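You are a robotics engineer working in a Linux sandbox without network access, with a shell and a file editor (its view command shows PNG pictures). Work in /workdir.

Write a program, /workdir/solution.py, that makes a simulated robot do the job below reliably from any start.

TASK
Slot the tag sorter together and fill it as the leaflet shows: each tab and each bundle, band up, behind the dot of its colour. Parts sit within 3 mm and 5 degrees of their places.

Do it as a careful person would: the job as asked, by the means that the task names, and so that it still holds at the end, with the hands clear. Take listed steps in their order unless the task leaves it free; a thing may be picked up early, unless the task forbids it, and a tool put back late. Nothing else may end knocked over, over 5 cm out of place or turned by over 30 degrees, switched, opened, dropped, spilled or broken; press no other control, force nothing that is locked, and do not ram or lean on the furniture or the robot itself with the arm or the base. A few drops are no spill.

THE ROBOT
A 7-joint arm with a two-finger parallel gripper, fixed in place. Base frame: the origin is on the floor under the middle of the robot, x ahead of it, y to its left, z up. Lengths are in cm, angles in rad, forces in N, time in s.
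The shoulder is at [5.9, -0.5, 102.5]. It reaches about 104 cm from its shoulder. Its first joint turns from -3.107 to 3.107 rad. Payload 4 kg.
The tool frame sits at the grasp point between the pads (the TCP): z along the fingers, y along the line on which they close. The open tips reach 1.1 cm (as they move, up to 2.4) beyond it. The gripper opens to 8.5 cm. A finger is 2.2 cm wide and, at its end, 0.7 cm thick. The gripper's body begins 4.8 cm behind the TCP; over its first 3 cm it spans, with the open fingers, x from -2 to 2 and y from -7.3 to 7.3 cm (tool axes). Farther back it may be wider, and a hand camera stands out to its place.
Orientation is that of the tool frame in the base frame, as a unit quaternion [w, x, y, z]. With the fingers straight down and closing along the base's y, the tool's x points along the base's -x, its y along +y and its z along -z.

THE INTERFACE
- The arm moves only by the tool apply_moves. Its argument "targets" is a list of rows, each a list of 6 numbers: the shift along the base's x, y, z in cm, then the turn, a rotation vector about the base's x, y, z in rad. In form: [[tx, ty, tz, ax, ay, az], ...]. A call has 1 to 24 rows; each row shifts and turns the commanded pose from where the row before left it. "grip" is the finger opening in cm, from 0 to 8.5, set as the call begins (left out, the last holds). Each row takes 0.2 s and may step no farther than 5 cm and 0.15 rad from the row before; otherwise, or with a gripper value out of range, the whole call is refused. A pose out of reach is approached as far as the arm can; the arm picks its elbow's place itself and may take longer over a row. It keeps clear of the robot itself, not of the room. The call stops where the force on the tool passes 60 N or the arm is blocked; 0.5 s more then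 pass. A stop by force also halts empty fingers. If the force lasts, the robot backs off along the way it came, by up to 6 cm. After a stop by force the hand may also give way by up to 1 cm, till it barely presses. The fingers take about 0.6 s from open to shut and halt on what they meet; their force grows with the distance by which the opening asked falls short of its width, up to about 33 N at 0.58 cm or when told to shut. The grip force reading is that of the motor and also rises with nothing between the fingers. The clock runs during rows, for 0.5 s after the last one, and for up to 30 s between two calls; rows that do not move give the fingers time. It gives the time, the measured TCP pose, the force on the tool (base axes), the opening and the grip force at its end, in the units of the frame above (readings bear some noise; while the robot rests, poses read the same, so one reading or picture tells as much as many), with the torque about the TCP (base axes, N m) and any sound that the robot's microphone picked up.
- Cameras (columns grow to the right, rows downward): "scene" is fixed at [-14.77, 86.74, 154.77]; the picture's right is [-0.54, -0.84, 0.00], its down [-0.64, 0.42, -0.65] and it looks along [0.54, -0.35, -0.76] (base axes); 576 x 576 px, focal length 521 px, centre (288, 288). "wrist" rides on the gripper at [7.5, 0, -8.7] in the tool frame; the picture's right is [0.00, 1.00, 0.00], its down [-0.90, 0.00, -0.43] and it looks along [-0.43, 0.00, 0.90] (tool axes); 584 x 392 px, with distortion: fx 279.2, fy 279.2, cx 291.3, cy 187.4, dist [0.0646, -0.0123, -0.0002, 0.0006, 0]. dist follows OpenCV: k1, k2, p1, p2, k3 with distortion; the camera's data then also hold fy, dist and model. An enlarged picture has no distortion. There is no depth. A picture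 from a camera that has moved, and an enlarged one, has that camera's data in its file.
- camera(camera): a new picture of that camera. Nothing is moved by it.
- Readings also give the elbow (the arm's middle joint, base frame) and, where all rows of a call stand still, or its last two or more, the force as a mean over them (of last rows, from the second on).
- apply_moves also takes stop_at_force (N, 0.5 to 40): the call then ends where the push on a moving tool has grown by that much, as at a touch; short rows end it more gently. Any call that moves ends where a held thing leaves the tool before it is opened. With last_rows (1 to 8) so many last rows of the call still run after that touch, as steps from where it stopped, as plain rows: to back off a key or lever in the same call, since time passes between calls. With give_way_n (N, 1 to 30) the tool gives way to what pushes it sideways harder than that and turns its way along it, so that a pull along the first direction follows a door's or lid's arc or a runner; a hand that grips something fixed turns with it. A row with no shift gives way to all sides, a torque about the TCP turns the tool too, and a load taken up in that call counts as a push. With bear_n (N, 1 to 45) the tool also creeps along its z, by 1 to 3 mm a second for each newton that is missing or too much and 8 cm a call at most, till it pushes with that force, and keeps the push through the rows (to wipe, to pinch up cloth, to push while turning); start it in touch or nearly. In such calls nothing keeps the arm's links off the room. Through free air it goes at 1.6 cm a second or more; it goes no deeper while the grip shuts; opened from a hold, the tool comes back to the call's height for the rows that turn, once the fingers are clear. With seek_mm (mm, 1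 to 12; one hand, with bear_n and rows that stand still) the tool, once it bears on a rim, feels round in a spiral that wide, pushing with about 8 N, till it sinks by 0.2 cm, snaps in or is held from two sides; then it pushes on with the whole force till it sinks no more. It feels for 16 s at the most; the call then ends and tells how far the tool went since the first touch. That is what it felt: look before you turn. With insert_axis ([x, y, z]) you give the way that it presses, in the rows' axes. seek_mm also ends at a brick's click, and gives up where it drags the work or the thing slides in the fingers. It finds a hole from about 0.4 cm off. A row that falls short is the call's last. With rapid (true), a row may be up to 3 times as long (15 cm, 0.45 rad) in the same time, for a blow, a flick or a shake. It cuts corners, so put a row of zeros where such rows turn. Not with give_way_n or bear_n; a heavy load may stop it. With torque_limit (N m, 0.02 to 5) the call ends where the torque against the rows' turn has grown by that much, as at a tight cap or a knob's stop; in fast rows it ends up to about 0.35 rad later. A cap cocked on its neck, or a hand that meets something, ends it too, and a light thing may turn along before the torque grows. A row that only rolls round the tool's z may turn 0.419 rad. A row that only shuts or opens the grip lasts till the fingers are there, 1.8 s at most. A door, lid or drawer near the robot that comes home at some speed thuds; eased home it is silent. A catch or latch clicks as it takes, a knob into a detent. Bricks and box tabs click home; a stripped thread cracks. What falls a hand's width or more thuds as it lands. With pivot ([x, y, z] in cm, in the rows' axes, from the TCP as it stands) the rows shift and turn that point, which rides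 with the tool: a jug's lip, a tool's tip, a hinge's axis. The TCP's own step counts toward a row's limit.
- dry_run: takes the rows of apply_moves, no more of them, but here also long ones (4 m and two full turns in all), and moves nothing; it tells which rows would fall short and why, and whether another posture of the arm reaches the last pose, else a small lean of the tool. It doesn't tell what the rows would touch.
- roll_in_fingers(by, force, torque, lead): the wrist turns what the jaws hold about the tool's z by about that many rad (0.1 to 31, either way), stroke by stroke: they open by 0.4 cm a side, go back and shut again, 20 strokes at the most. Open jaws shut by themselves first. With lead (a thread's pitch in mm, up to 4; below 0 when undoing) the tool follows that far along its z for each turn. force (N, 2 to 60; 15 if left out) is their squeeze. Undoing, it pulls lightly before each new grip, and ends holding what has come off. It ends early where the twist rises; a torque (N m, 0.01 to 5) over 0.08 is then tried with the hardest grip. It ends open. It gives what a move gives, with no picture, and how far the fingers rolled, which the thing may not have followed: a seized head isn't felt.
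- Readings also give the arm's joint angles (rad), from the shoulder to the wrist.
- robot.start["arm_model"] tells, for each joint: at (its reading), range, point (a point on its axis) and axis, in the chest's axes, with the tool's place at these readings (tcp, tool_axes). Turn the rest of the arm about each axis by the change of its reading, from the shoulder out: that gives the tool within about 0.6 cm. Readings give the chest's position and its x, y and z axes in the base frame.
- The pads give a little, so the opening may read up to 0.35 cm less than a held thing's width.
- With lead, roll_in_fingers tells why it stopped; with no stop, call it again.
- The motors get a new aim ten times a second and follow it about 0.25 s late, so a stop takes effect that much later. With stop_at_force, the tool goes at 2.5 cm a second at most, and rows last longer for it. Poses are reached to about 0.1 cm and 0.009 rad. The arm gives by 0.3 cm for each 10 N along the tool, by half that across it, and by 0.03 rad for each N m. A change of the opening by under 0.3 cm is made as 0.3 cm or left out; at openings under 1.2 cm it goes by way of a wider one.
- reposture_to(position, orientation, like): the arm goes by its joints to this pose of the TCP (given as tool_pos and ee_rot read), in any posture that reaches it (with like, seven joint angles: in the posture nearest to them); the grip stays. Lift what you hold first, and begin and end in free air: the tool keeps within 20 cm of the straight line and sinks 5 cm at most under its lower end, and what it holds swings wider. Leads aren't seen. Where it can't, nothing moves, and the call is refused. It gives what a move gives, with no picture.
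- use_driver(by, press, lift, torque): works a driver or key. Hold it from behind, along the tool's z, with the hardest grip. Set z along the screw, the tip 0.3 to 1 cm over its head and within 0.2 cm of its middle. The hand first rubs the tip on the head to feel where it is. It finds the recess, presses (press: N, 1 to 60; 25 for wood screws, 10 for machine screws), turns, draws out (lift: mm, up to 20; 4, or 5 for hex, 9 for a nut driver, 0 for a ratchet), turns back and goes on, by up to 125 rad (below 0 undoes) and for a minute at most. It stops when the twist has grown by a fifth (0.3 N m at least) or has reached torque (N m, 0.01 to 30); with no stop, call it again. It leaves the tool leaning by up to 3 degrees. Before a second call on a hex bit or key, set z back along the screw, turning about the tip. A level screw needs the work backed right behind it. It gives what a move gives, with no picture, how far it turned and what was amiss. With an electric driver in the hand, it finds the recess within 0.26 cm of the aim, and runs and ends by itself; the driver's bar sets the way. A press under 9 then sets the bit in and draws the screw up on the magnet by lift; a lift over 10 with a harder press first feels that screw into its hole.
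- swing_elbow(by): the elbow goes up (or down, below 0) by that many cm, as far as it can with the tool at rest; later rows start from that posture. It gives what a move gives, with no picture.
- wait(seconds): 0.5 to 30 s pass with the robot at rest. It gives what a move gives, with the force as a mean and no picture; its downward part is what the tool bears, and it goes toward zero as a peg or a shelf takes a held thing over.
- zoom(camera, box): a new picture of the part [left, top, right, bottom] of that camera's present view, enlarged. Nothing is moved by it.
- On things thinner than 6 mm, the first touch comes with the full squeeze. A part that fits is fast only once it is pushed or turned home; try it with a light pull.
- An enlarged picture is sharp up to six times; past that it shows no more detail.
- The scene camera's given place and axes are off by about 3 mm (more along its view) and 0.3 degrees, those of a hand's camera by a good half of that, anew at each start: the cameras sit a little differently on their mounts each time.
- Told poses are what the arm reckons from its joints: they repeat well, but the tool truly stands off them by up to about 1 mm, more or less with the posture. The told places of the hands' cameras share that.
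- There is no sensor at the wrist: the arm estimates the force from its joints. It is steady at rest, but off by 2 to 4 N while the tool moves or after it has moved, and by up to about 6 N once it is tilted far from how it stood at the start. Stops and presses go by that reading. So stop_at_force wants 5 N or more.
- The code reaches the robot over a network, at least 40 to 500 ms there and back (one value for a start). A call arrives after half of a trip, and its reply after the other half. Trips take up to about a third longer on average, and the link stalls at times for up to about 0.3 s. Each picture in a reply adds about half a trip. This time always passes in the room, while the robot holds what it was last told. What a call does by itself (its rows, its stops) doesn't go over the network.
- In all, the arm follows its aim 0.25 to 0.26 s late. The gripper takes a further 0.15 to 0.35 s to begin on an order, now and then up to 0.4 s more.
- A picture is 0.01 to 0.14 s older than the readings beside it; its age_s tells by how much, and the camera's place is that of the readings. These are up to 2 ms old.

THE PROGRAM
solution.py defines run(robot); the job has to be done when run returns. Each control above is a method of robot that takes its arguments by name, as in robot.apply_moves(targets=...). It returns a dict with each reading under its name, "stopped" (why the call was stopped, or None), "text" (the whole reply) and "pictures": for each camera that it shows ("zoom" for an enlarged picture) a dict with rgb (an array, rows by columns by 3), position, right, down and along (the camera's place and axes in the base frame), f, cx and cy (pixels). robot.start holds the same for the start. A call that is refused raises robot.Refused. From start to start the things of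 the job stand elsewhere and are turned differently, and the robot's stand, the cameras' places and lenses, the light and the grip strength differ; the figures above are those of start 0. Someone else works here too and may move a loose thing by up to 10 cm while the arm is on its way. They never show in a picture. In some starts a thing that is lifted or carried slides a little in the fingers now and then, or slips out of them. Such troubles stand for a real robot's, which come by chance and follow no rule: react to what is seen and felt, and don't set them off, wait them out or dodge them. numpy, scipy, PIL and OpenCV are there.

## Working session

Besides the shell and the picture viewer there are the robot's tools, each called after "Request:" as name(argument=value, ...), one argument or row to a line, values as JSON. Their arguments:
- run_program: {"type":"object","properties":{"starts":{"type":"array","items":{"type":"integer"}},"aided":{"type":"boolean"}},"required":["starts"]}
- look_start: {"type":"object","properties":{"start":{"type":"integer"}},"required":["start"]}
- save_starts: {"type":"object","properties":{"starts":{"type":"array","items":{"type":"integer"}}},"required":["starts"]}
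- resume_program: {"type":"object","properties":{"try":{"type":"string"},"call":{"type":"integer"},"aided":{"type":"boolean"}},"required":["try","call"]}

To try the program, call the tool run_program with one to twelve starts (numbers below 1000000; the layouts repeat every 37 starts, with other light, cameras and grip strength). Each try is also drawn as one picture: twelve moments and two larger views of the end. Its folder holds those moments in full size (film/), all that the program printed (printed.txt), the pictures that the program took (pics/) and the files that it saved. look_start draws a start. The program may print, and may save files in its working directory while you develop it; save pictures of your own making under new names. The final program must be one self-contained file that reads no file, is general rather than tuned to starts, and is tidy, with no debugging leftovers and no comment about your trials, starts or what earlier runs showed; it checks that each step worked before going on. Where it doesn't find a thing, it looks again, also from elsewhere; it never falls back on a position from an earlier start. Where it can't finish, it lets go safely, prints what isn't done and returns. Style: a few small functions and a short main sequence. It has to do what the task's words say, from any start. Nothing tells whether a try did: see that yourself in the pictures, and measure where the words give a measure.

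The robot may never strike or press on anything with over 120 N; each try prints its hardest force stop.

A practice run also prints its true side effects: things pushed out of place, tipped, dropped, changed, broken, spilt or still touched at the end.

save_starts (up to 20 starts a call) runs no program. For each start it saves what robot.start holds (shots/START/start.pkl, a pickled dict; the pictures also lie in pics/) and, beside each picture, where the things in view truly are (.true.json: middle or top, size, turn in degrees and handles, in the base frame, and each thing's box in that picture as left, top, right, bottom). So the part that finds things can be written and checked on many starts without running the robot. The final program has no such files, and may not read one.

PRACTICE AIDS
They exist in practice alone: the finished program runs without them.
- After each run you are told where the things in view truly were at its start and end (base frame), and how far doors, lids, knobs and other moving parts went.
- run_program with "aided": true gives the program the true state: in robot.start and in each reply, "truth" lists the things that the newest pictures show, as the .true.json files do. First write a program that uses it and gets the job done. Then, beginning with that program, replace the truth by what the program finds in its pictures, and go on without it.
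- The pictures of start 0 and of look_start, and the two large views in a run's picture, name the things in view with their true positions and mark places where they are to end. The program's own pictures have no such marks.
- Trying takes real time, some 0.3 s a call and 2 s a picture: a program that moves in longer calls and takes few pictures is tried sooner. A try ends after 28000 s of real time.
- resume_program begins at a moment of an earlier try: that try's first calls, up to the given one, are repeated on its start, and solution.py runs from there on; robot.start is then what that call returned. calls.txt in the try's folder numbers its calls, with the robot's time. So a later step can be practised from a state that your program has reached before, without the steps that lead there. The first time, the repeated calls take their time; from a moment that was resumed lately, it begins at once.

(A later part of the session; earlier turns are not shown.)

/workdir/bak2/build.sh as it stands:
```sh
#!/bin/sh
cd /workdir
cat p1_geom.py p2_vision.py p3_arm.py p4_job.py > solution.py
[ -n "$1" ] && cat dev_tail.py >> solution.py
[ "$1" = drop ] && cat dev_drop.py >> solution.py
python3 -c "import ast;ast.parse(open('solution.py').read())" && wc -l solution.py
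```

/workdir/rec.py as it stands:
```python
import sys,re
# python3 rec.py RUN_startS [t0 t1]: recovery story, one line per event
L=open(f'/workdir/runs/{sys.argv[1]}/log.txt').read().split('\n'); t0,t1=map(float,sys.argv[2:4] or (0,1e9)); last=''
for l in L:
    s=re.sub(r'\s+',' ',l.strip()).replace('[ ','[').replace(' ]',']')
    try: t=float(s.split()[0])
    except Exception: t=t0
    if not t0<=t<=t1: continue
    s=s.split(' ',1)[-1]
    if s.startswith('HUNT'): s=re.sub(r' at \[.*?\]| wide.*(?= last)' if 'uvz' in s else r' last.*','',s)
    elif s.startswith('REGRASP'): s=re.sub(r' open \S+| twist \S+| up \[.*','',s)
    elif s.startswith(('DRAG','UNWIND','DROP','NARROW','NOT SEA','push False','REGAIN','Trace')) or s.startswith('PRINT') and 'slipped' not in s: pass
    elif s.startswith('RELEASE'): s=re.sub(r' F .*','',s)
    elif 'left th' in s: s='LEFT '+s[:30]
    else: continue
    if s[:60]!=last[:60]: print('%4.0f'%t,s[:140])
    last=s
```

Request:
run_program(
  starts=[45,46,47,48,49,50,51,52,53,54,55,56],
)

```text
start 45: the program ran to its end; ended at 771 s after 514 calls; force stops 0; side effects: none; picture: runs/027_start45/film.png
truly, at the start (base frame, cm): long wall middle [54.1, 52.0, 77.1], turned -45.0 degrees; long wall middle [56.9, 54.8, 77.1], turned -45.0 degrees; divider middle [24.2, 57.1, 77.4], turned -45.0 degrees; divider middle [18.0, 63.3, 77.4], turned -45.0 degrees; divider middle [27.3, 60.3, 77.4], turned -45.0 degrees; divider middle [21.1, 66.4, 77.4], turned -45.0 degrees; divider middle [30.4, 63.4, 77.4], turned -45.0 degrees; divider middle [24.2, 69.5, 77.4], turned -45.0 degrees; blue size tab middle [46.3, 35.0, 76.6], turned -45.0 degrees; blue tag bundle middle [69.6, 19.7, 79.1], turned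 -45.0 degrees; yellow size tab middle [32.5, 48.8, 76.6], turned -45.0 degrees; yellow tag bundle middle [73.5, 23.6, 79.1], turned -45.0 degrees; red size tab middle [50.9, 30.4, 76.6], turned -45.0 degrees; red tag bundle middle [65.6, 15.7, 79.1], turned -45.0 degrees; green size tab middle [37.1, 44.2, 76.6], turned -45.0 degrees; green tag bundle middle [63.5, 25.8, 79.1], turned -45.0 degrees
truly, at the end (base frame, cm): long wall middle [47.1, 45.0, 78.1], turned -45.0 degrees; long wall middle [49.8, 47.7, 78.1], turned -45.0 degrees; divider middle [36.8, 58.1, 79.2], turned -135.0 degrees; divider middle [46.2, 48.7, 79.2], turned -135.0 degrees; divider middle [41.5, 53.4, 79.2], turned -135.0 degrees; divider middle [55.5, 39.4, 79.2], turned -135.0 degrees; divider middle [50.8, 44.1, 79.2], turned -135.0 degrees; divider middle [60.2, 34.7, 79.2], turned -135.0 degrees; blue size tab middle [37.7, 54.4, 80.8], turned -45.0 degrees; blue tag bundle middle [39.2, 55.7, 80.9], turned -45.0 degrees; yellow size tab middle [42.5, 49.7, 80.8], turned -45.0 degrees; yellow tag bundle middle [43.8, 51.0, 80.9], turned -45.0 degrees; red size tab middle [47.1, 45.1, 80.8], turned -45.0 degrees; red tag bundle middle [48.6, 46.5, 80.9], turned -45.0 degrees; green size tab middle [51.8, 40.4, 80.8], turned -45.0 degrees; green tag bundle middle [53.2, 41.7, 80.9], turned -45.0 degrees
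The sorter is built and filled.

start 46: the program ran to its end; ended at 2922 s after 1682 calls; force stops 0; side effects: none; picture: runs/027_start46/film.png
truly, at the start (base frame, cm): long wall middle [47.0, 59.1, 77.1], turned -45.0 degrees; long wall middle [49.8, 61.9, 77.1], turned -45.0 degrees; divider middle [17.1, 64.2, 77.4], turned -45.0 degrees; divider middle [10.9, 70.4, 77.4], turned -45.0 degrees; divider middle [20.2, 67.3, 77.4], turned -45.0 degrees; divider middle [14.1, 73.5, 77.4], turned -45.0 degrees; divider middle [23.3, 70.4, 77.4], turned -45.0 degrees; divider middle [17.2, 76.6, 77.4], turned -45.0 degrees; blue size tab middle [39.2, 42.1, 76.6], turned -45.0 degrees; blue tag bundle middle [62.5, 26.7, 79.1], turned -45.0 degrees; yellow size tab middle [25.4, 55.9, 76.6], turned -45.0 degrees; yellow tag bundle middle [66.5, 30.7, 79.1], turned -45.0 degrees; red size tab middle [43.8, 37.5, 76.6], turned -45.0 degrees; red tag bundle middle [58.5, 22.8, 79.1], turned -45.0 degrees; green size tab middle [30.0, 51.3, 76.6], turned -45.0 degrees; green tag bundle middle [56.4, 32.8, 79.1], turned -45.0 degrees
truly, at the end (base frame, cm): long wall middle [39.9, 51.9, 78.1], turned -45.0 degrees; long wall middle [42.6, 54.6, 78.1], turned -45.0 degrees; divider middle [48.3, 46.3, 79.2], turned -135.0 degrees; divider middle [53.0, 41.7, 79.2], turned -135.0 degrees; divider middle [29.5, 64.8, 79.2], turned -135.0 degrees; divider middle [38.9, 55.5, 79.2], turned -135.0 degrees; divider middle [34.2, 60.2, 79.2], turned -135.0 degrees; divider middle [43.6, 50.9, 79.2], turned -135.0 degrees; blue size tab middle [30.5, 61.1, 80.8], turned -45.0 degrees; blue tag bundle middle [31.9, 62.4, 80.9], turned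 -45.0 degrees; yellow size tab middle [35.2, 56.5, 80.8], turned -45.0 degrees; yellow tag bundle middle [36.6, 57.8, 80.9], turned -45.0 degrees; red size tab middle [39.9, 51.9, 80.8], turned -45.0 degrees; red tag bundle middle [41.3, 53.2, 80.9], turned -45.0 degrees; green size tab middle [44.6, 47.3, 80.8], turned -45.0 degrees; green tag bundle middle [46.0, 48.6, 80.9], turned -45.0 degrees
divider: it slipped out of the fingers
divider: it slipped out of the fingers
Stopped: gave up on the divider
The sorter is built and filled.

start 47: the program ran to its end; ended at 751 s after 531 calls; force stops 0; side effects: none; picture: runs/027_start47/film.png
truly, at the start (base frame, cm): long wall middle [36.4, 55.5, 77.1], turned -45.0 degrees; long wall middle [39.2, 58.3, 77.1], turned -45.0 degrees; divider middle [6.5, 60.7, 77.4], turned -45.0 degrees; divider middle [0.3, 66.8, 77.4], turned -45.0 degrees; divider middle [9.6, 63.8, 77.4], turned -45.0 degrees; divider middle [3.5, 69.9, 77.4], turned -45.0 degrees; divider middle [12.7, 66.9, 77.4], turned -45.0 degrees; divider middle [6.6, 73.0, 77.4], turned -45.0 degrees; blue size tab middle [28.6, 38.5, 76.6], turned -45.0 degrees; blue tag bundle middle [51.9, 23.2, 79.1], turned -45.0 degrees; yellow size tab middle [14.8, 52.3, 76.6], turned -45.0 degrees; yellow tag bundle middle [55.9, 27.2, 79.1], turned -45.0 degrees; red size tab middle [33.2, 33.9, 76.6], turned -45.0 degrees; red tag bundle middle [47.9, 19.2, 79.1], turned -45.0 degrees; green size tab middle [19.4, 47.7, 76.6], turned -45.0 degrees; green tag bundle middle [45.8, 29.3, 79.1], turned -45.0 degrees
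truly, at the end (base frame, cm): long wall middle [29.4, 48.6, 78.1], turned -45.0 degrees; long wall middle [32.1, 51.2, 78.1], turned -45.0 degrees; divider middle [19.1, 61.6, 79.2], turned -135.0 degrees; divider middle [28.5, 52.3, 79.2], turned -135.0 degrees; divider middle [23.8, 56.9, 79.2], turned -135.0 degrees; divider middle [37.8, 42.9, 79.2], turned -135.0 degrees; divider middle [33.1, 47.6, 79.2], turned -135.0 degrees; divider middle [42.5, 38.3, 79.2], turned -135.0 degrees; blue size tab middle [20.0, 58.0, 80.8], turned -45.0 degrees; blue tag bundle middle [21.3, 59.1, 80.9], turned -45.0 degrees; yellow size tab middle [24.8, 53.2, 80.8], turned -45.0 degrees; yellow tag bundle middle [26.1, 54.5, 80.9], turned -45.0 degrees; red size tab middle [29.3, 48.7, 80.8], turned -45.0 degrees; red tag bundle middle [30.8, 49.9, 80.9], turned -45.0 degrees; green size tab middle [34.1, 43.9, 80.8], turned -45.0 degrees; green tag bundle middle [35.4, 45.3, 80.9], turned -45.0 degrees
The sorter is built and filled.

start 48: the program ran to its end; ended at 772 s after 514 calls; force stops 0; side effects: none; picture: runs/027_start48/film.png
truly, at the start (base frame, cm): long wall middle [43.5, 55.5, 77.1], turned -45.0 degrees; long wall middle [46.3, 58.3, 77.1], turned -45.0 degrees; divider middle [13.6, 60.7, 77.4], turned -45.0 degrees; divider middle [7.4, 66.8, 77.4], turned -45.0 degrees; divider middle [16.7, 63.8, 77.4], turned -45.0 degrees; divider middle [10.5, 69.9, 77.4], turned -45.0 degrees; divider middle [19.8, 66.9, 77.4], turned -45.0 degrees; divider middle [13.6, 73.0, 77.4], turned -45.0 degrees; blue size tab middle [35.7, 38.5, 76.6], turned -45.0 degrees; blue tag bundle middle [59.0, 23.2, 79.1], turned -45.0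 degrees; yellow size tab middle [21.9, 52.3, 76.6], turned -45.0 degrees; yellow tag bundle middle [62.9, 27.2, 79.1], turned -45.0 degrees; red size tab middle [40.3, 33.9, 76.6], turned -45.0 degrees; red tag bundle middle [55.0, 19.2, 79.1], turned -45.0 degrees; green size tab middle [28.3, 48.7, 76.2], turned -165.0 degrees; green tag bundle middle [52.9, 29.3, 79.1], turned -45.0 degrees
truly, at the end (base frame, cm): long wall middle [36.5, 48.6, 78.1], turned -45.0 degrees; long wall middle [39.2, 51.3, 78.1], turned -45.0 degrees; divider middle [26.2, 61.6, 79.2], turned -135.0 degrees; divider middle [35.5, 52.3, 79.2], turned -135.0 degrees; divider middle [30.9, 57.0, 79.2], turned -135.0 degrees; divider middle [44.9, 43.0, 79.2], turned -135.0 degrees; divider middle [40.2, 47.6, 79.2], turned -135.0 degrees; divider middle [49.5, 38.3, 79.2], turned -135.0 degrees; blue size tab middle [27.1, 58.0, 80.8], turned -45.0 degrees; blue tag bundle middle [28.6, 59.2, 80.9], turned -45.0 degrees; yellow size tab middle [31.9, 53.2, 80.8], turned -45.0 degrees; yellow tag bundle middle [33.2, 54.6, 80.9], turned -45.0 degrees; red size tab middle [36.5, 48.6, 80.8], turned -45.0 degrees; red tag bundle middle [37.9, 49.9, 80.9], turned -45.0 degrees; green size tab middle [41.2, 43.9, 80.8], turned -45.0 degrees; green tag bundle middle [42.6, 45.2, 80.9], turned -45.0 degrees
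The sorter is built and filled.

start 49: the program ran to its end; ended at 757 s after 505 calls; force stops 0; side effects: none; picture: runs/027_start49/film.png
truly, at the start (base frame, cm): long wall middle [32.9, 52.0, 77.1], turned -45.0 degrees; long wall middle [35.7, 54.8, 77.1], turned -45.0 degrees; divider middle [3.0, 57.1, 77.4], turned -45.0 degrees; divider middle [-3.2, 63.3, 77.4], turned -45.0 degrees; divider middle [6.1, 60.2, 77.4], turned -45.0 degrees; divider middle [-0.1, 66.4, 77.4], turned -45.0 degrees; divider middle [9.2, 63.4, 77.4], turned -45.0 degrees; divider middle [3.0, 69.5, 77.4], turned -45.0 degrees; blue size tab middle [25.1, 35.0, 76.6], turned -45.0 degrees; blue tag bundle middle [48.4, 19.7, 79.1], turned -45.0 degrees; yellow size tab middle [11.3, 48.8, 76.6], turned -45.0 degrees; yellow tag bundle middle [52.3, 23.6, 79.1], turned -45.0 degrees; red size tab middle [29.7, 30.4, 76.6], turned -45.0 degrees; red tag bundle middle [44.4, 15.7, 79.1], turned -45.0 degrees; green size tab middle [15.9, 44.2, 76.6], turned -45.0 degrees; green tag bundle middle [42.3, 25.7, 79.1], turned -45.0 degrees
truly, at the end (base frame, cm): long wall middle [25.9, 45.0, 78.1], turned -45.0 degrees; long wall middle [28.5, 47.7, 78.1], turned -45.0 degrees; divider middle [15.5, 58.0, 79.2], turned -135.0 degrees; divider middle [29.5, 44.0, 79.2], turned -135.0 degrees; divider middle [20.2, 53.4, 79.2], turned -135.0 degrees; divider middle [34.2, 39.4, 79.2], turned -135.0 degrees; divider middle [24.9, 48.7, 79.2], turned -135.0 degrees; divider middle [38.9, 34.7, 79.2], turned -135.0 degrees; blue size tab middle [16.6, 54.4, 80.8], turned -45.0 degrees; blue tag bundle middle [18.0, 55.6, 80.9], turned -45.0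 degrees; yellow size tab middle [21.2, 49.7, 80.8], turned -45.0 degrees; yellow tag bundle middle [22.5, 51.0, 80.9], turned -45.0 degrees; red size tab middle [25.9, 45.0, 80.8], turned -45.0 degrees; red tag bundle middle [27.2, 46.3, 80.9], turned -45.0 degrees; green size tab middle [30.5, 40.4, 80.8], turned -45.0 degrees; green tag bundle middle [31.8, 41.7, 80.9], turned -45.0 degrees
The sorter is built and filled.

start 50: the program ran to its end; ended at 739 s after 501 calls; force stops 0; side effects: none; picture: runs/027_start50/film.png
truly, at the start (base frame, cm): long wall middle [40.0, 52.0, 77.1], turned -45.0 degrees; long wall middle [42.8, 54.8, 77.1], turned -45.0 degrees; divider middle [10.0, 57.1, 77.4], turned -45.0 degrees; divider middle [3.9, 63.3, 77.4], turned -45.0 degrees; divider middle [13.2, 60.2, 77.4], turned -45.0 degrees; divider middle [7.0, 66.4, 77.4], turned -45.0 degrees; divider middle [16.3, 63.4, 77.4], turned -45.0 degrees; divider middle [10.1, 69.5, 77.4], turned -45.0 degrees; blue size tab middle [32.2, 35.0, 76.6], turned -45.0 degrees; blue tag bundle middle [55.4, 19.7, 79.1], turned -45.0 degrees; yellow size tab middle [18.4, 48.8, 76.6], turned -45.0 degrees; yellow tag bundle middle [59.4, 23.6, 79.1], turned -45.0 degrees; red size tab middle [36.8, 30.4, 76.6], turned -45.0 degrees; red tag bundle middle [51.5, 15.7, 79.1], turned -45.0 degrees; green size tab middle [23.0, 44.2, 76.6], turned -45.0 degrees; green tag bundle middle [49.4, 25.7, 79.1], turned -45.0 degrees
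truly, at the end (base frame, cm): long wall middle [33.0, 45.0, 78.1], turned -45.0 degrees; long wall middle [35.6, 47.7, 78.1], turned -45.0 degrees; divider middle [22.7, 58.1, 79.2], turned -135.0 degrees; divider middle [32.0, 48.7, 79.2], turned -135.0 degrees; divider middle [27.3, 53.4, 79.2], turned -135.0 degrees; divider middle [41.3, 39.4, 79.2], turned -135.0 degrees; divider middle [36.6, 44.1, 79.2], turned -135.0 degrees; divider middle [46.0, 34.7, 79.2], turned -135.0 degrees; blue size tab middle [23.6, 54.3, 80.8], turned -45.0 degrees; blue tag bundle middle [25.0, 55.6, 80.9], turned -45.0 degrees; yellow size tab middle [28.3, 49.7, 80.8], turned -45.0 degrees; yellow tag bundle middle [29.6, 51.0, 80.9], turned -45.0 degrees; red size tab middle [33.0, 45.0, 80.8], turned -45.0 degrees; red tag bundle middle [34.3, 46.4, 80.9], turned -45.0 degrees; green size tab middle [37.6, 40.4, 80.8], turned -45.0 degrees; green tag bundle middle [39.0, 41.7, 80.9], turned -45.0 degrees
The sorter is built and filled.

start 51: the program ran to its end; ended at 862 s after 598 calls; force stops 0; side effects: none; picture: runs/027_start51/film.png
truly, at the start (base frame, cm): long wall middle [43.5, 48.4, 77.1], turned -45.0 degrees; long wall middle [46.3, 51.3, 77.1], turned -45.0 degrees; divider middle [13.6, 53.6, 77.4], turned -45.0 degrees; divider middle [7.4, 59.8, 77.4], turned -45.0 degrees; divider middle [16.7, 56.7, 77.4], turned -45.0 degrees; divider middle [10.5, 62.9, 77.4], turned -45.0 degrees; divider middle [19.8, 59.8, 77.4], turned -45.0 degrees; divider middle [13.6, 66.0, 77.4], turned -45.0 degrees; blue size tab middle [35.7, 31.5, 76.6], turned -45.0 degrees; blue tag bundle middle [59.0, 16.1, 79.1], turned -45.0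 degrees; yellow size tab middle [21.9, 45.3, 76.6], turned -45.0 degrees; yellow tag bundle middle [62.9, 20.1, 79.1], turned -45.0 degrees; red size tab middle [40.3, 26.9, 76.6], turned -45.0 degrees; red tag bundle middle [55.0, 12.2, 79.1], turned -45.0 degrees; green size tab middle [29.1, 40.7, 76.2], turned -60.0 degrees; green tag bundle middle [52.9, 22.2, 79.1], turned -45.0 degrees
truly, at the end (base frame, cm): long wall middle [36.5, 41.5, 78.1], turned -45.0 degrees; long wall middle [39.2, 44.2, 78.1], turned -45.0 degrees; divider middle [26.2, 54.5, 79.2], turned -135.0 degrees; divider middle [35.5, 45.2, 79.2], turned -135.0 degrees; divider middle [30.9, 49.8, 79.2], turned -135.0 degrees; divider middle [44.8, 35.9, 79.2], turned -135.0 degrees; divider middle [40.2, 40.5, 79.2], turned -135.0 degrees; divider middle [49.5, 31.2, 79.2], turned -135.0 degrees; blue size tab middle [27.1, 50.9, 80.8], turned -45.0 degrees; blue tag bundle middle [28.5, 52.2, 80.9], turned -45.0 degrees; yellow size tab middle [31.8, 46.2, 80.8], turned -45.0 degrees; yellow tag bundle middle [33.1, 47.6, 80.9], turned -45.0 degrees; red size tab middle [36.4, 41.6, 80.8], turned -45.0 degrees; red tag bundle middle [37.9, 42.9, 80.9], turned -45.0 degrees; green size tab middle [41.2, 36.8, 80.8], turned -45.0 degrees; green tag bundle middle [42.4, 38.2, 80.9], turned -45.0 degrees
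divider: it slipped out of the fingers
The sorter is built and filled.

start 52: the program ran to its end; ended at 668 s after 502 calls; force stops 0; side effects: none; picture: runs/027_start52/film.png
truly, at the start (base frame, cm): long wall middle [47.0, 37.8, 77.1], turned -45.0 degrees; long wall middle [49.9, 40.7, 77.1], turned -45.0 degrees; divider middle [17.1, 43.0, 77.4], turned -45.0 degrees; divider middle [11.0, 49.1, 77.4], turned -45.0 degrees; divider middle [20.2, 46.1, 77.4], turned -45.0 degrees; divider middle [14.1, 52.3, 77.4], turned -45.0 degrees; divider middle [23.3, 49.2, 77.4], turned -45.0 degrees; divider middle [17.2, 55.4, 77.4], turned -45.0 degrees; blue size tab middle [39.2, 20.9, 76.6], turned -45.0 degrees; blue tag bundle middle [62.5, 5.5, 79.1], turned -45.0 degrees; yellow size tab middle [25.5, 34.6, 76.6], turned -45.0 degrees; yellow tag bundle middle [66.5, 9.5, 79.1], turned -45.0 degrees; red size tab middle [43.8, 16.3, 76.6], turned -45.0 degrees; red tag bundle middle [58.5, 1.6, 79.1], turned -45.0 degrees; green size tab middle [30.1, 30.1, 76.6], turned -45.0 degrees; green tag bundle middle [56.4, 11.6, 79.1], turned -45.0 degrees
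truly, at the end (base frame, cm): long wall middle [40.1, 30.9, 78.1], turned -45.0 degrees; long wall middle [42.8, 33.6, 78.1], turned -45.0 degrees; divider middle [29.8, 43.9, 79.2], turned -135.0 degrees; divider middle [39.1, 34.6, 79.2], turned -135.0 degrees; divider middle [34.5, 39.2, 79.2], turned -135.0 degrees; divider middle [48.5, 25.2, 79.2], turned -135.0 degrees; divider middle [43.8, 29.9, 79.2], turned -135.0 degrees; divider middle [53.1, 20.5, 79.2], turned -135.0 degrees; blue size tab middle [30.7, 40.2, 80.8], turned -45.0 degrees; blue tag bundle middle [32.2, 41.5, 80.9], turned -45.0 degrees; yellow size tab middle [35.4, 35.5, 80.8], turned -45.0 degrees; yellow tag bundle middle [36.7, 36.9, 80.9], turned -45.0 degrees; red size tab middle [40.1, 30.9, 80.8], turned -45.0 degrees; red tag bundle middle [41.4, 32.1, 80.9], turned -45.0 degrees; green size tab middle [44.7, 26.2, 80.8], turned -45.0 degrees; green tag bundle middle [46.1, 27.6, 80.9], turned -45.0 degrees
The sorter is built and filled.

start 53: the program ran to its end; ended at 669 s after 516 calls; force stops 0; side effects: none; picture: runs/027_start53/film.png
truly, at the start (base frame, cm): long wall middle [47.0, 52.0, 77.1], turned -45.0 degrees; long wall middle [49.9, 54.8, 77.1], turned -45.0 degrees; divider middle [17.1, 57.1, 77.4], turned -45.0 degrees; divider middle [11.0, 63.3, 77.4], turned -45.0 degrees; divider middle [20.2, 60.2, 77.4], turned -45.0 degrees; divider middle [14.1, 66.4, 77.4], turned -45.0 degrees; divider middle [23.3, 63.4, 77.4], turned -45.0 degrees; divider middle [17.2, 69.5, 77.4], turned -45.0 degrees; blue size tab middle [39.2, 35.0, 76.6], turned -45.0 degrees; blue tag bundle middle [62.5, 19.7, 79.1], turned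 -45.0 degrees; yellow size tab middle [25.5, 48.8, 76.6], turned -45.0 degrees; yellow tag bundle middle [66.5, 23.6, 79.1], turned -45.0 degrees; red size tab middle [43.8, 30.4, 76.6], turned -45.0 degrees; red tag bundle middle [58.5, 15.7, 79.1], turned -45.0 degrees; green size tab middle [30.3, 46.6, 76.2], turned 86.0 degrees; green tag bundle middle [56.4, 25.7, 79.1], turned -45.0 degrees
truly, at the end (base frame, cm): long wall middle [40.1, 45.0, 78.1], turned -45.0 degrees; long wall middle [42.8, 47.7, 78.1], turned -45.0 degrees; divider middle [29.8, 58.1, 79.2], turned -135.0 degrees; divider middle [39.1, 48.7, 79.2], turned -135.0 degrees; divider middle [34.4, 53.4, 79.2], turned -135.0 degrees; divider middle [48.5, 39.4, 79.2], turned -135.0 degrees; divider middle [43.8, 44.0, 79.2], turned -135.0 degrees; divider middle [53.1, 34.7, 79.2], turned -135.0 degrees; blue size tab middle [30.7, 54.4, 80.8], turned -45.0 degrees; blue tag bundle middle [32.0, 55.7, 80.9], turned -45.0 degrees; yellow size tab middle [35.5, 49.6, 80.8], turned -45.0 degrees; yellow tag bundle middle [36.8, 51.1, 80.9], turned -45.0 degrees; red size tab middle [40.1, 45.0, 80.8], turned -45.0 degrees; red tag bundle middle [41.4, 46.4, 80.9], turned -45.0 degrees; green size tab middle [44.8, 40.3, 80.8], turned 135.0 degrees; green tag bundle middle [46.1, 41.7, 80.9], turned -45.0 degrees
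The sorter is built and filled.

start 54: the program ran to its end; ended at 757 s after 520 calls; force stops 0; side effects: none; picture: runs/027_start54/film.png
truly, at the start (base frame, cm): long wall middle [47.0, 44.9, 77.1], turned -45.0 degrees; long wall middle [49.8, 47.7, 77.1], turned -45.0 degrees; divider middle [17.1, 50.1, 77.4], turned -45.0 degrees; divider middle [10.9, 56.2, 77.4], turned -45.0 degrees; divider middle [20.2, 53.2, 77.4], turned -45.0 degrees; divider middle [14.1, 59.3, 77.4], turned -45.0 degrees; divider middle [23.3, 56.3, 77.4], turned -45.0 degrees; divider middle [17.2, 62.4, 77.4], turned -45.0 degrees; blue size tab middle [38.8, 30.9, 76.2], turned 20.0 degrees; blue tag bundle middle [62.5, 12.6, 79.1], turned -45.0 degrees; yellow size tab middle [25.4, 41.7, 76.6], turned -45.0 degrees; yellow tag bundle middle [66.5, 16.6, 79.1], turned -45.0 degrees; red size tab middle [43.8, 23.3, 76.6], turned -45.0 degrees; red tag bundle middle [58.5, 8.6, 79.1], turned -45.0 degrees; green size tab middle [30.0, 37.1, 76.6], turned -45.0 degrees; green tag bundle middle [56.4, 18.7, 79.1], turned -45.0 degrees
truly, at the end (base frame, cm): long wall middle [40.2, 37.9, 78.1], turned -45.0 degrees; long wall middle [42.9, 40.6, 78.1], turned -45.0 degrees; divider middle [29.8, 50.9, 79.2], turned -135.0 degrees; divider middle [39.2, 41.6, 79.2], turned -135.0 degrees; divider middle [34.5, 46.2, 79.2], turned -135.0 degrees; divider middle [48.6, 32.2, 79.2], turned -135.0 degrees; divider middle [43.9, 36.9, 79.2], turned -135.0 degrees; divider middle [53.2, 27.6, 79.2], turned -135.0 degrees; blue size tab middle [30.8, 47.2, 80.8], turned 136.0 degrees; blue tag bundle middle [32.1, 48.5, 80.9], turned -45.0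 degrees; yellow size tab middle [35.5, 42.5, 80.8], turned -45.0 degrees; yellow tag bundle middle [36.9, 43.9, 80.9], turned -45.0 degrees; red size tab middle [40.2, 37.9, 80.8], turned -45.0 degrees; red tag bundle middle [41.6, 39.3, 80.9], turned -45.0 degrees; green size tab middle [44.8, 33.3, 80.8], turned -45.0 degrees; green tag bundle middle [46.2, 34.5, 80.9], turned -45.0 degrees
The sorter is built and filled.

start 55: the program ran to its end; ended at 962 s after 686 calls; force stops 0; side effects: none; picture: runs/027_start55/film.png
truly, at the start (base frame, cm): long wall middle [47.0, 59.1, 77.1], turned -45.0 degrees; long wall middle [49.8, 61.9, 77.1], turned -45.0 degrees; divider middle [17.1, 64.2, 77.4], turned -45.0 degrees; divider middle [10.9, 70.4, 77.4], turned -45.0 degrees; divider middle [20.2, 67.3, 77.4], turned -45.0 degrees; divider middle [14.1, 73.5, 77.4], turned -45.0 degrees; divider middle [23.3, 70.4, 77.4], turned -45.0 degrees; divider middle [17.2, 76.6, 77.4], turned -45.0 degrees; blue size tab middle [37.7, 42.5, 76.2], turned 130.0 degrees; blue tag bundle middle [62.5, 26.7, 79.1], turned -45.0 degrees; yellow size tab middle [25.4, 55.9, 76.6], turned -45.0 degrees; yellow tag bundle middle [66.5, 30.7, 79.1], turned -45.0 degrees; red size tab middle [43.8, 37.5, 76.6], turned -45.0 degrees; red tag bundle middle [58.5, 22.8, 79.1], turned -45.0 degrees; green size tab middle [30.0, 51.3, 76.6], turned -45.0 degrees; green tag bundle middle [56.4, 32.8, 79.1], turned -45.0 degrees
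truly, at the end (base frame, cm): long wall middle [40.1, 52.1, 78.1], turned -45.0 degrees; long wall middle [42.8, 54.8, 78.1], turned -45.0 degrees; divider middle [29.8, 65.2, 79.2], turned -135.0 degrees; divider middle [39.1, 55.9, 79.2], turned -135.0 degrees; divider middle [34.4, 60.5, 79.2], turned -135.0 degrees; divider middle [48.4, 46.5, 79.2], turned -135.0 degrees; divider middle [43.7, 51.2, 79.2], turned -135.0 degrees; divider middle [53.1, 41.8, 79.2], turned -135.0 degrees; blue size tab middle [30.7, 61.5, 80.8], turned 135.0 degrees; blue tag bundle middle [32.0, 62.8, 80.9], turned -45.0 degrees; yellow size tab middle [35.4, 56.8, 80.8], turned -45.0 degrees; yellow tag bundle middle [36.7, 58.2, 80.9], turned -45.0 degrees; red size tab middle [40.0, 52.2, 80.8], turned -45.0 degrees; red tag bundle middle [41.4, 53.4, 80.9], turned -45.0 degrees; green size tab middle [44.7, 47.5, 80.8], turned -45.0 degrees; green tag bundle middle [46.1, 48.8, 80.9], turned -45.0 degrees
divider: it slipped out of the fingers
divider: it slipped out of the fingers
The sorter is built and filled.

start 56: the program ran to its end; ended at 2274 s after 1230 calls; force stops 0; side effects: none; picture: runs/027_start56/film.png
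truly, at the start (base frame, cm): long wall middle [50.6, 41.4, 77.1], turned -45.0 degrees; long wall middle [53.4, 44.2, 77.1], turned -45.0 degrees; divider middle [20.6, 46.5, 77.4], turned -45.0 degrees; divider middle [14.5, 52.7, 77.4], turned -45.0 degrees; divider middle [23.7, 49.6, 77.4], turned -45.0 degrees; divider middle [17.6, 55.8, 77.4], turned -45.0 degrees; divider middle [26.9, 52.8, 77.4], turned -45.0 degrees; divider middle [20.7, 58.9, 77.4], turned -45.0 degrees; blue size tab middle [42.8, 24.4, 76.6], turned -45.0 degrees; blue tag bundle middle [66.0, 9.1, 79.1], turned -45.0 degrees; yellow size tab middle [29.0, 38.2, 76.6], turned -45.0 degrees; yellow tag bundle middle [70.0, 13.0, 79.1], turned -45.0 degrees; red size tab middle [47.4, 19.8, 76.6], turned -45.0 degrees; red tag bundle middle [62.1, 5.1, 79.1], turned -45.0 degrees; green size tab middle [36.4, 32.5, 76.2], turned 137.0 degrees; green tag bundle middle [60.0, 15.1, 79.1], turned -45.0 degrees
truly, at the end (base frame, cm): long wall middle [43.6, 34.4, 78.1], turned -45.0 degrees; long wall middle [46.3, 37.1, 78.1], turned -45.0 degrees; divider middle [33.3, 47.4, 79.2], turned -135.0 degrees; divider middle [42.6, 38.1, 79.2], turned -135.0 degrees; divider middle [38.0, 42.8, 79.2], turned -135.0 degrees; divider middle [52.0, 28.8, 79.2], turned -135.0 degrees; divider middle [47.3, 33.5, 79.2], turned -135.0 degrees; divider middle [56.6, 24.1, 79.2], turned -134.0 degrees; blue size tab middle [34.2, 43.7, 80.8], turned -45.0 degrees; blue tag bundle middle [35.7, 45.1, 80.9], turned -45.0 degrees; yellow size tab middle [38.9, 39.1, 80.8], turned -45.0 degrees; yellow tag bundle middle [40.3, 40.5, 80.9], turned -45.0 degrees; red size tab middle [43.6, 34.4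, 80.8], turned -45.0 degrees; red tag bundle middle [45.0, 35.8, 80.9], turned -45.0 degrees; green size tab middle [48.2, 29.8, 80.8], turned 135.0 degrees; green tag bundle middle [49.7, 31.1, 80.9], turned -45.0 degrees
purple bundle: it slipped out of the fingers
red bundle: it slipped out of the fingers
red bundle: the fingers cannot get at it
red bundle: the fingers cannot get at it
red bundle: it slipped out of the fingers
The sorter is built and filled.
```

```bash
cd /workdir && ls && cat build.sh && python3 summ.py 027 2>&1 | cut -c1-220 | head -60
```

```text
bak
bak2
build.sh
dev.py
dev_drop.py
dev_move.py
dev_tail.py
explore.py
lib0.py
lib1.py
lib2.py
lib3.py
p1_geom.py
p2_vision.py
p3_arm.py
p4_scene.py
p5_plan.py
p6_job.py
pics
pv.py
rec.py
runs
shots
show.py
solution.py
start0
summ.py
tmp
tools.py
#!/bin/sh
cd /workdir
cat p1_geom.py p2_vision.py p3_arm.py p4_scene.py p5_plan.py p6_job.py > solution.py
[ -n "$1" ] && cat dev_tail.py >> solution.py
[ "$1" = drop ] && cat dev_drop.py >> solution.py
python3 -c "import ast;ast.parse(open('solution.py').read())" && wc -l solution.py
== 027_start45 771.2  cpu 28 s, 94 pictures
== 027_start46 2921.7  cpu 541 s, 389 pictures
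    | 60.5 missing divider  divider 
   wall | 129.9 fit see_hold pic 20 [ 0.01 -0.04 -0.73 -0.04 -0. -0.15] q 0.34
   divider | 243.7 fit see_hold pic 32 [ 0.04 -0.02 0.24 -0.02 -0.02 -0.13] q 0.58
   divider | 255.9 push False [ 0.04 0.04 0.59 -0.16 0.23 0.06]
   divider | 260.2 fit see_hold pic 33 [ 0.02 -0.03 0.4 -0.01 -0.27 -0.05] q 0.61
   divider | 412.0 rows ['carry', 'move'] stopped in row 8: the held thing left th left [-18. 22.08 0.07] F [-0.3, 1.4, -0.1] w 0.0 q [1.321, 0.857, 0.314, 1.031, -0.243, 1.265, 0.62] elbo
   divider | 412.0 PRINT divider: it slipped out of the fingers
   divider | 482.6 HUNT divider at [-16.81 -6.36] pic 64 -> uvz [-13.6 -5.64 2.28] up [0.58 0.81 0. ] wide [0.92 0.92 0.91] last [0.81 0.33]
   divider | 551.9 HUNT divider at [-13.6 -5.64] pic 76 -> uvz [-13.6 -5.62 2.25] up [0.59 0.81 0. ] wide [0.91 0.9 0.9 ] last [0.77 0.31]
   divider | 556.9 REGRASP w 5.6 open 6.6 skew 0.0 tilt 36->0 twist 0.6->2.2 area 0.88 to uvz [-24.8 -5.05 1.8 ] up [0. 1. 0.]
   divider | 585.9 RELEASE F [0.1, -0.1, 1.6]
   divider | 652.5 HUNT divider at [-24.81 -5.03] pic 88 -> uvz [-24.83 -5.02 1.47] up [ 0. -1. -0.] wide [0.9 0.9 0.9] last [0.75 0.29]
   divider | 657.4 REGRASP w 7.0 open 8.0 skew 0.0 tilt 45->45 twist 2.6->1.3 area 0.79 to uvz [30. 14. 2.8] up [0. 0. 1.]
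   divider | 703.3 RELEASE F [-0.9, -1.6, 2.8]
   ... total 78
== 027_start47 751.3  cpu 29 s, 98 pictures
== 027_start48 771.9  cpu 33 s, 92 pictures
   divider | 321.6 fit see_hold pic 40 [ 0.02 -0.01 0.26 -0.01 -0.01 -0.01] q 0.85
   green tab | 489.4 NARROW 1.74
== 027_start49 757.2  cpu 28 s, 92 pictures
   divider | 245.1 fit see_hold pic 32 [ 0. -0.02 0.27 -0.01 0.01 -0.06] q 0.97
   divider | 285.1 fit see_hold pic 36 [ 0.02 -0.02 0.21 -0.04 -0.01 -0.11] q 0.71
== 027_start50 738.5  cpu 27 s, 92 pictures
   divider | 352.7 fit see_hold pic 44 [ 0.01 0.03 0.29 -0.02 -0.01 -0.13] q 0.74
== 027_start51 861.7  cpu 79 s, 120 pictures
   divider | 142.9 rows ['carry', 'move'] stopped in row 1: the held thing left th left [ 0.01 -0. -3.89] F [1.0, -0.3, 0.8] w 0.0 q [1.403, 0.737, -0.047, 1.438, 0.04, 0.967, 0.894] elbow
   divider | 142.9 PRINT divider: it slipped out of the fingers
   divider | 211.6 HUNT divider at [-24.83 -9.5 ] pic 35 -> uvz [-24.81 -9.51 2.74] up [ 0. -0. 1.] wide [0.91 0.9 0.9 ] last [0.76 0.35]
   divider | 277.1 HUNT divider at [-24.81 -9.51] pic 47 -> uvz [-24.82 -9.5 2.71] up [0. 0. 1.] wide [0.93 0.92 0.92] last [0.74 0.33]
   green tab | 592.3 NARROW 1.74
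== 027_start52 668.4  cpu 28 s, 92 pictures
== 027_start53 669.4  cpu 33 s, 93 pictures
   divider | 211.5 fit see_hold pic 32 [ 0.01 0. 0.01 0.09 0. -0.02] q 1.00
   divider | 244.0 fit see_hold pic 36 [ 0.02 0.01 -0.16 0.1 -0.01 -0.01] q 0.78
   divider | 255.7 push False [ 0.05 0.06 0.42 -0.11 0.02 0.41]
   divider | 259.7 fit see_hold pic 37 [ 0.01 0. -0.52 0.09 -0.32 -0.02] q 0.99
   green tab | 458.3 NARROW 1.74
   green tab | 476.9 fit see_hold pic 65 [ 0.02 -0.01 0.32 0. 0. -0. ] q 0.85
   yellow bundle | 637.4 fit see_hold pic 85 [ 0.02 -0. 0.32 0.09 -0.05 -0. ] q 0.98
== 027_start54 757.3  cpu 33 s, 93 pictures
   wall | 102.9 push False [ 0.05 -0.03 0.37 0.01 0.23 0.05]
   blue tab | 488.4 NARROW 1.74
== 027_start55 962.1  cpu 118 s, 141 pictures
   wall | 90.9 push False [ 0.03 -0.07 0.48 0.19 0.14 -0.04]
   divider | 160.4 fit see_hold pic 25 [ 0.01 -0.01 0.47 -0. -0.01 -0.08] q 0.59
   divider | 322.1 rows ['carry', 'move'] stopped in row 3: the held thing left th left [-0.07 0.01 -0.04] F [-0.8, -0.1, -1.2] w 0.0 q [1.236, 1.19, -0.356, 0.391, 0.035, 1.361, 1.018] el
   divider | 322.1 PRINT divider: it slipped out of the fingers
   divider | 386.3 HUNT divider at [-33.13 -0.73] pic 56 -> uvz [-33.28 -0.68 2.86] up [0. 0. 1.] wide [0.93 0.93 0.92] last [0.77 0.43]
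   divider | 448.6 HUNT divider at [-33.28 -0.68] pic 68 -> uvz [-33.27 -0.68 2.87] up [0. 0. 1.] wide [0.96 0.95 0.95] last [0.78 0.45]
   divider | 464.1 rows ['carry', 'move'] stopped in row 5: the held thing left th left [-31.72 14.56 -10.92] F [0.7, 0.5, 0.1] w 0.0 q [0.976, 0.923, -0.478, 1.021, 0.199, 0.988, 0.648] e
   divider | 464.1 PRINT divider: it slipped out of the fingers
   divider | 531.5 HUNT divider at [-24.89 -0.88] pic 80 -> uvz [-27.94 -0.51 4.04] up [ 0. -0. 1.] wide [0.93 0.93 0.93] last [0.77 0.4 ]
   divider | 594.6 HUNT divider at [-27.94 -0.51] pic 92 -> uvz [-27.96 -0.5 4.07] up [-0. -0. 1.] wide [0.95 0.94 0.94] last [0.75 0.43]
   blue tab | 660.0 NARROW 1.74
== 027_start56 2273.7  cpu 438 s, 296 pictures
   divider | 378.8 fit see_hold pic 44 [ 0.02 0.04 0.03 -0.15 0.03 -0.33] q 1.00
   blue tab | 452.0 fit see_hold pic 52 [ 0.01 -0.07 -0.61 -0.04 0. -0.05] q 0.92
   green tab | 503.5 NARROW 1.74
```

```bash
cd /workdir && python3 rec.py 027_start46 2>&1 | cut -c1-200 | head -120
```

```text
 256 push False [0.04 0.04 0.59 -0.16 0.23 0.06]
 412 LEFT rows ['carry', 'move'] stopped
 483 HUNT divider pic 64 -> uvz [-13.6 -5.64 2.28] up [0.58 0.81 0.] last [0.81 0.33]
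 552 HUNT divider pic 76 -> uvz [-13.6 -5.62 2.25] up [0.59 0.81 0.] last [0.77 0.31]
 557 REGRASP w 5.6 skew 0.0 tilt 36->0 area 0.88 to uvz [-24.8 -5.05 1.8]
 586 RELEASE
 652 HUNT divider pic 88 -> uvz [-24.83 -5.02 1.47] up [0. -1. -0.] last [0.75 0.29]
 657 REGRASP w 7.0 skew 0.0 tilt 45->45 area 0.79 to uvz [30. 14. 2.8]
 703 RELEASE
 776 HUNT divider pic 100 -> uvz [30.09 14.07 2.83] up [0. 0. 1.] last [0.78 0.5]
 791 LEFT rows ['carry', 'move'] stopped
 860 HUNT divider pic 112 -> uvz [33.24 15.28 0.24] up [0. 1. 0.01] last [0.75 0.3]
 925 HUNT divider pic 124 -> uvz [33.26 15.3 0.25] up [0. 1. 0.] last [0.76 0.29]
 930 REGRASP none
 948 DRAG divider tilt 20 to uvz [28.32 13.47 0.25] up [0. 1. 0.]
1009 HUNT divider pic 136 -> uvz [31.03 14.71 0.25] up [0. 1. 0.] last [0.73 0.31]
1014 REGRASP none
1031 DRAG divider tilt 19 to uvz [34.95 10.98 0.25] up [0. 1. 0.]
1091 HUNT divider pic 148 -> uvz [33.42 13.3 0.24] up [0. 1. 0.] last [0.79 0.29]
1096 REGRASP none
1115 DRAG divider tilt 11 to uvz [28.36 15.29 0.24] up [0. 1. 0.]
1174 HUNT divider pic 160 -> uvz [31.99 13.81 0.25] up [-0. 1. 0.] last [0.75 0.29]
1179 REGRASP none
1198 DRAG divider tilt 17 to uvz [26.98 11.91 0.25] up [-0. 1. 0.]
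1259 HUNT divider pic 172 -> uvz [26.27 13.19 0.22] up [0. 1. -0.] last [0.79 0.3]
1264 REGRASP none
1283 DRAG divider tilt 7 to uvz [21.22 15.17 0.22] up [0. 1. -0.]
1345 HUNT divider pic 184 -> uvz [23.32 14.39 0.25] up [-0. 1. -0.] last [0.75 0.3]
1349 REGRASP none
1366 DRAG divider tilt 12 to uvz [28.28 12.45 0.25] up [-0. 1. -0.]
1429 HUNT divider pic 196 -> uvz [28.53 13.41 0.24] up [0. 1. 0.] last [0.72 0.29]
1433 REGRASP none
1450 DRAG divider tilt 9 to uvz [33.86 13.44 0.24] up [0. 1. 0.]
1509 HUNT divider pic 208 -> uvz [29.54 13.38 0.21] up [0. 1. 0.] last [0.72 0.29]
1514 REGRASP none
1532 DRAG divider tilt 9 to uvz [34.98 13.44 0.21] up [0. 1. 0.]
1532 PRINT Stopped: gave up on the divider
1596 HUNT divider pic 220 -> uvz [31.19 13.37 0.23] up [-0. 1. 0.] last [0.76 0.31]
1600 REGRASP none
1617 DRAG divider tilt 10 to uvz [26.17 15.39 0.23] up [-0. 1. 0.]
1678 HUNT divider pic 232 -> uvz [27.19 15.05 0.26] up [0. 1. -0.] last [0.74 0.31]
1683 REGRASP none
1700 DRAG divider tilt 14 to uvz [32.16 13.12 0.26] up [0. 1. -0.]
1765 HUNT divider pic 244 -> uvz [32.55 14.05 0.24] up [0. 1. -0.] last [0.73 0.3]
1770 REGRASP none
1788 DRAG divider tilt 22 to uvz [28.86 10.56 0.24] up [0. 1. -0.]
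1852 HUNT divider pic 256 -> uvz [32.04 13.79 0.25] up [0. 1. 0.] last [0.74 0.29]
1856 REGRASP none
1873 DRAG divider tilt 21 to uvz [28.3 10.24 0.25] up [0. 1. 0.]
1935 HUNT divider pic 268 -> uvz [31.7 13.55 0.25] up [-0. 1. 0.] last [0.74 0.3]
1939 REGRASP none
1956 DRAG divider tilt 17 to uvz [35.62 9.86 0.25] up [-0. 1. 0.]
2019 HUNT divider pic 280 -> uvz [33. 12.42 0.23] up [0. 1. -0.] last [0.79 0.31]
2027 REGRASP none
2042 DRAG divider tilt 11 to uvz [35.82 11.36 0.23] up [0. 1. -0.]
2102 HUNT divider pic 292 -> uvz [34.25 11.9 0.2] up [-0. 1. -0.] last [0.76 0.31]
2109 REGRASP none
2128 DRAG divider tilt 15 to uvz [29.33 9.98 0.2] up [-0. 1. -0.]
2190 HUNT divider pic 304 -> uvz [32.73 11.24 0.21] up [0. 1. 0.] last [0.75 0.33]
2197 REGRASP none
2214 DRAG divider tilt 13 to uvz [27.78 9.34 0.21] up [0. 1. 0.]
2279 HUNT divider pic 316 -> uvz [28.41 10.57 0.24] up [-0. 1. -0.] last [0.76 0.29]
2284 REGRASP w 5.6 skew 0.0 tilt 0->0 area 0.64 to uvz [-24.8 -5.05 1.8]
2313 RELEASE
2380 HUNT divider pic 328 -> uvz [-24.8 -5.02 1.43] up [-0. -1. 0.] last [0.77 0.29]
2385 REGRASP w 7.0 skew 0.0 tilt 45->45 area 0.79 to uvz [18. 14. 2.8]
2424 RELEASE
2508 HUNT divider pic 340 -> uvz [18.2 14.14 2.85] up [0. -0. 1.] last [0.75 0.44]
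2919 PRINT The sorter is built and filled.
```

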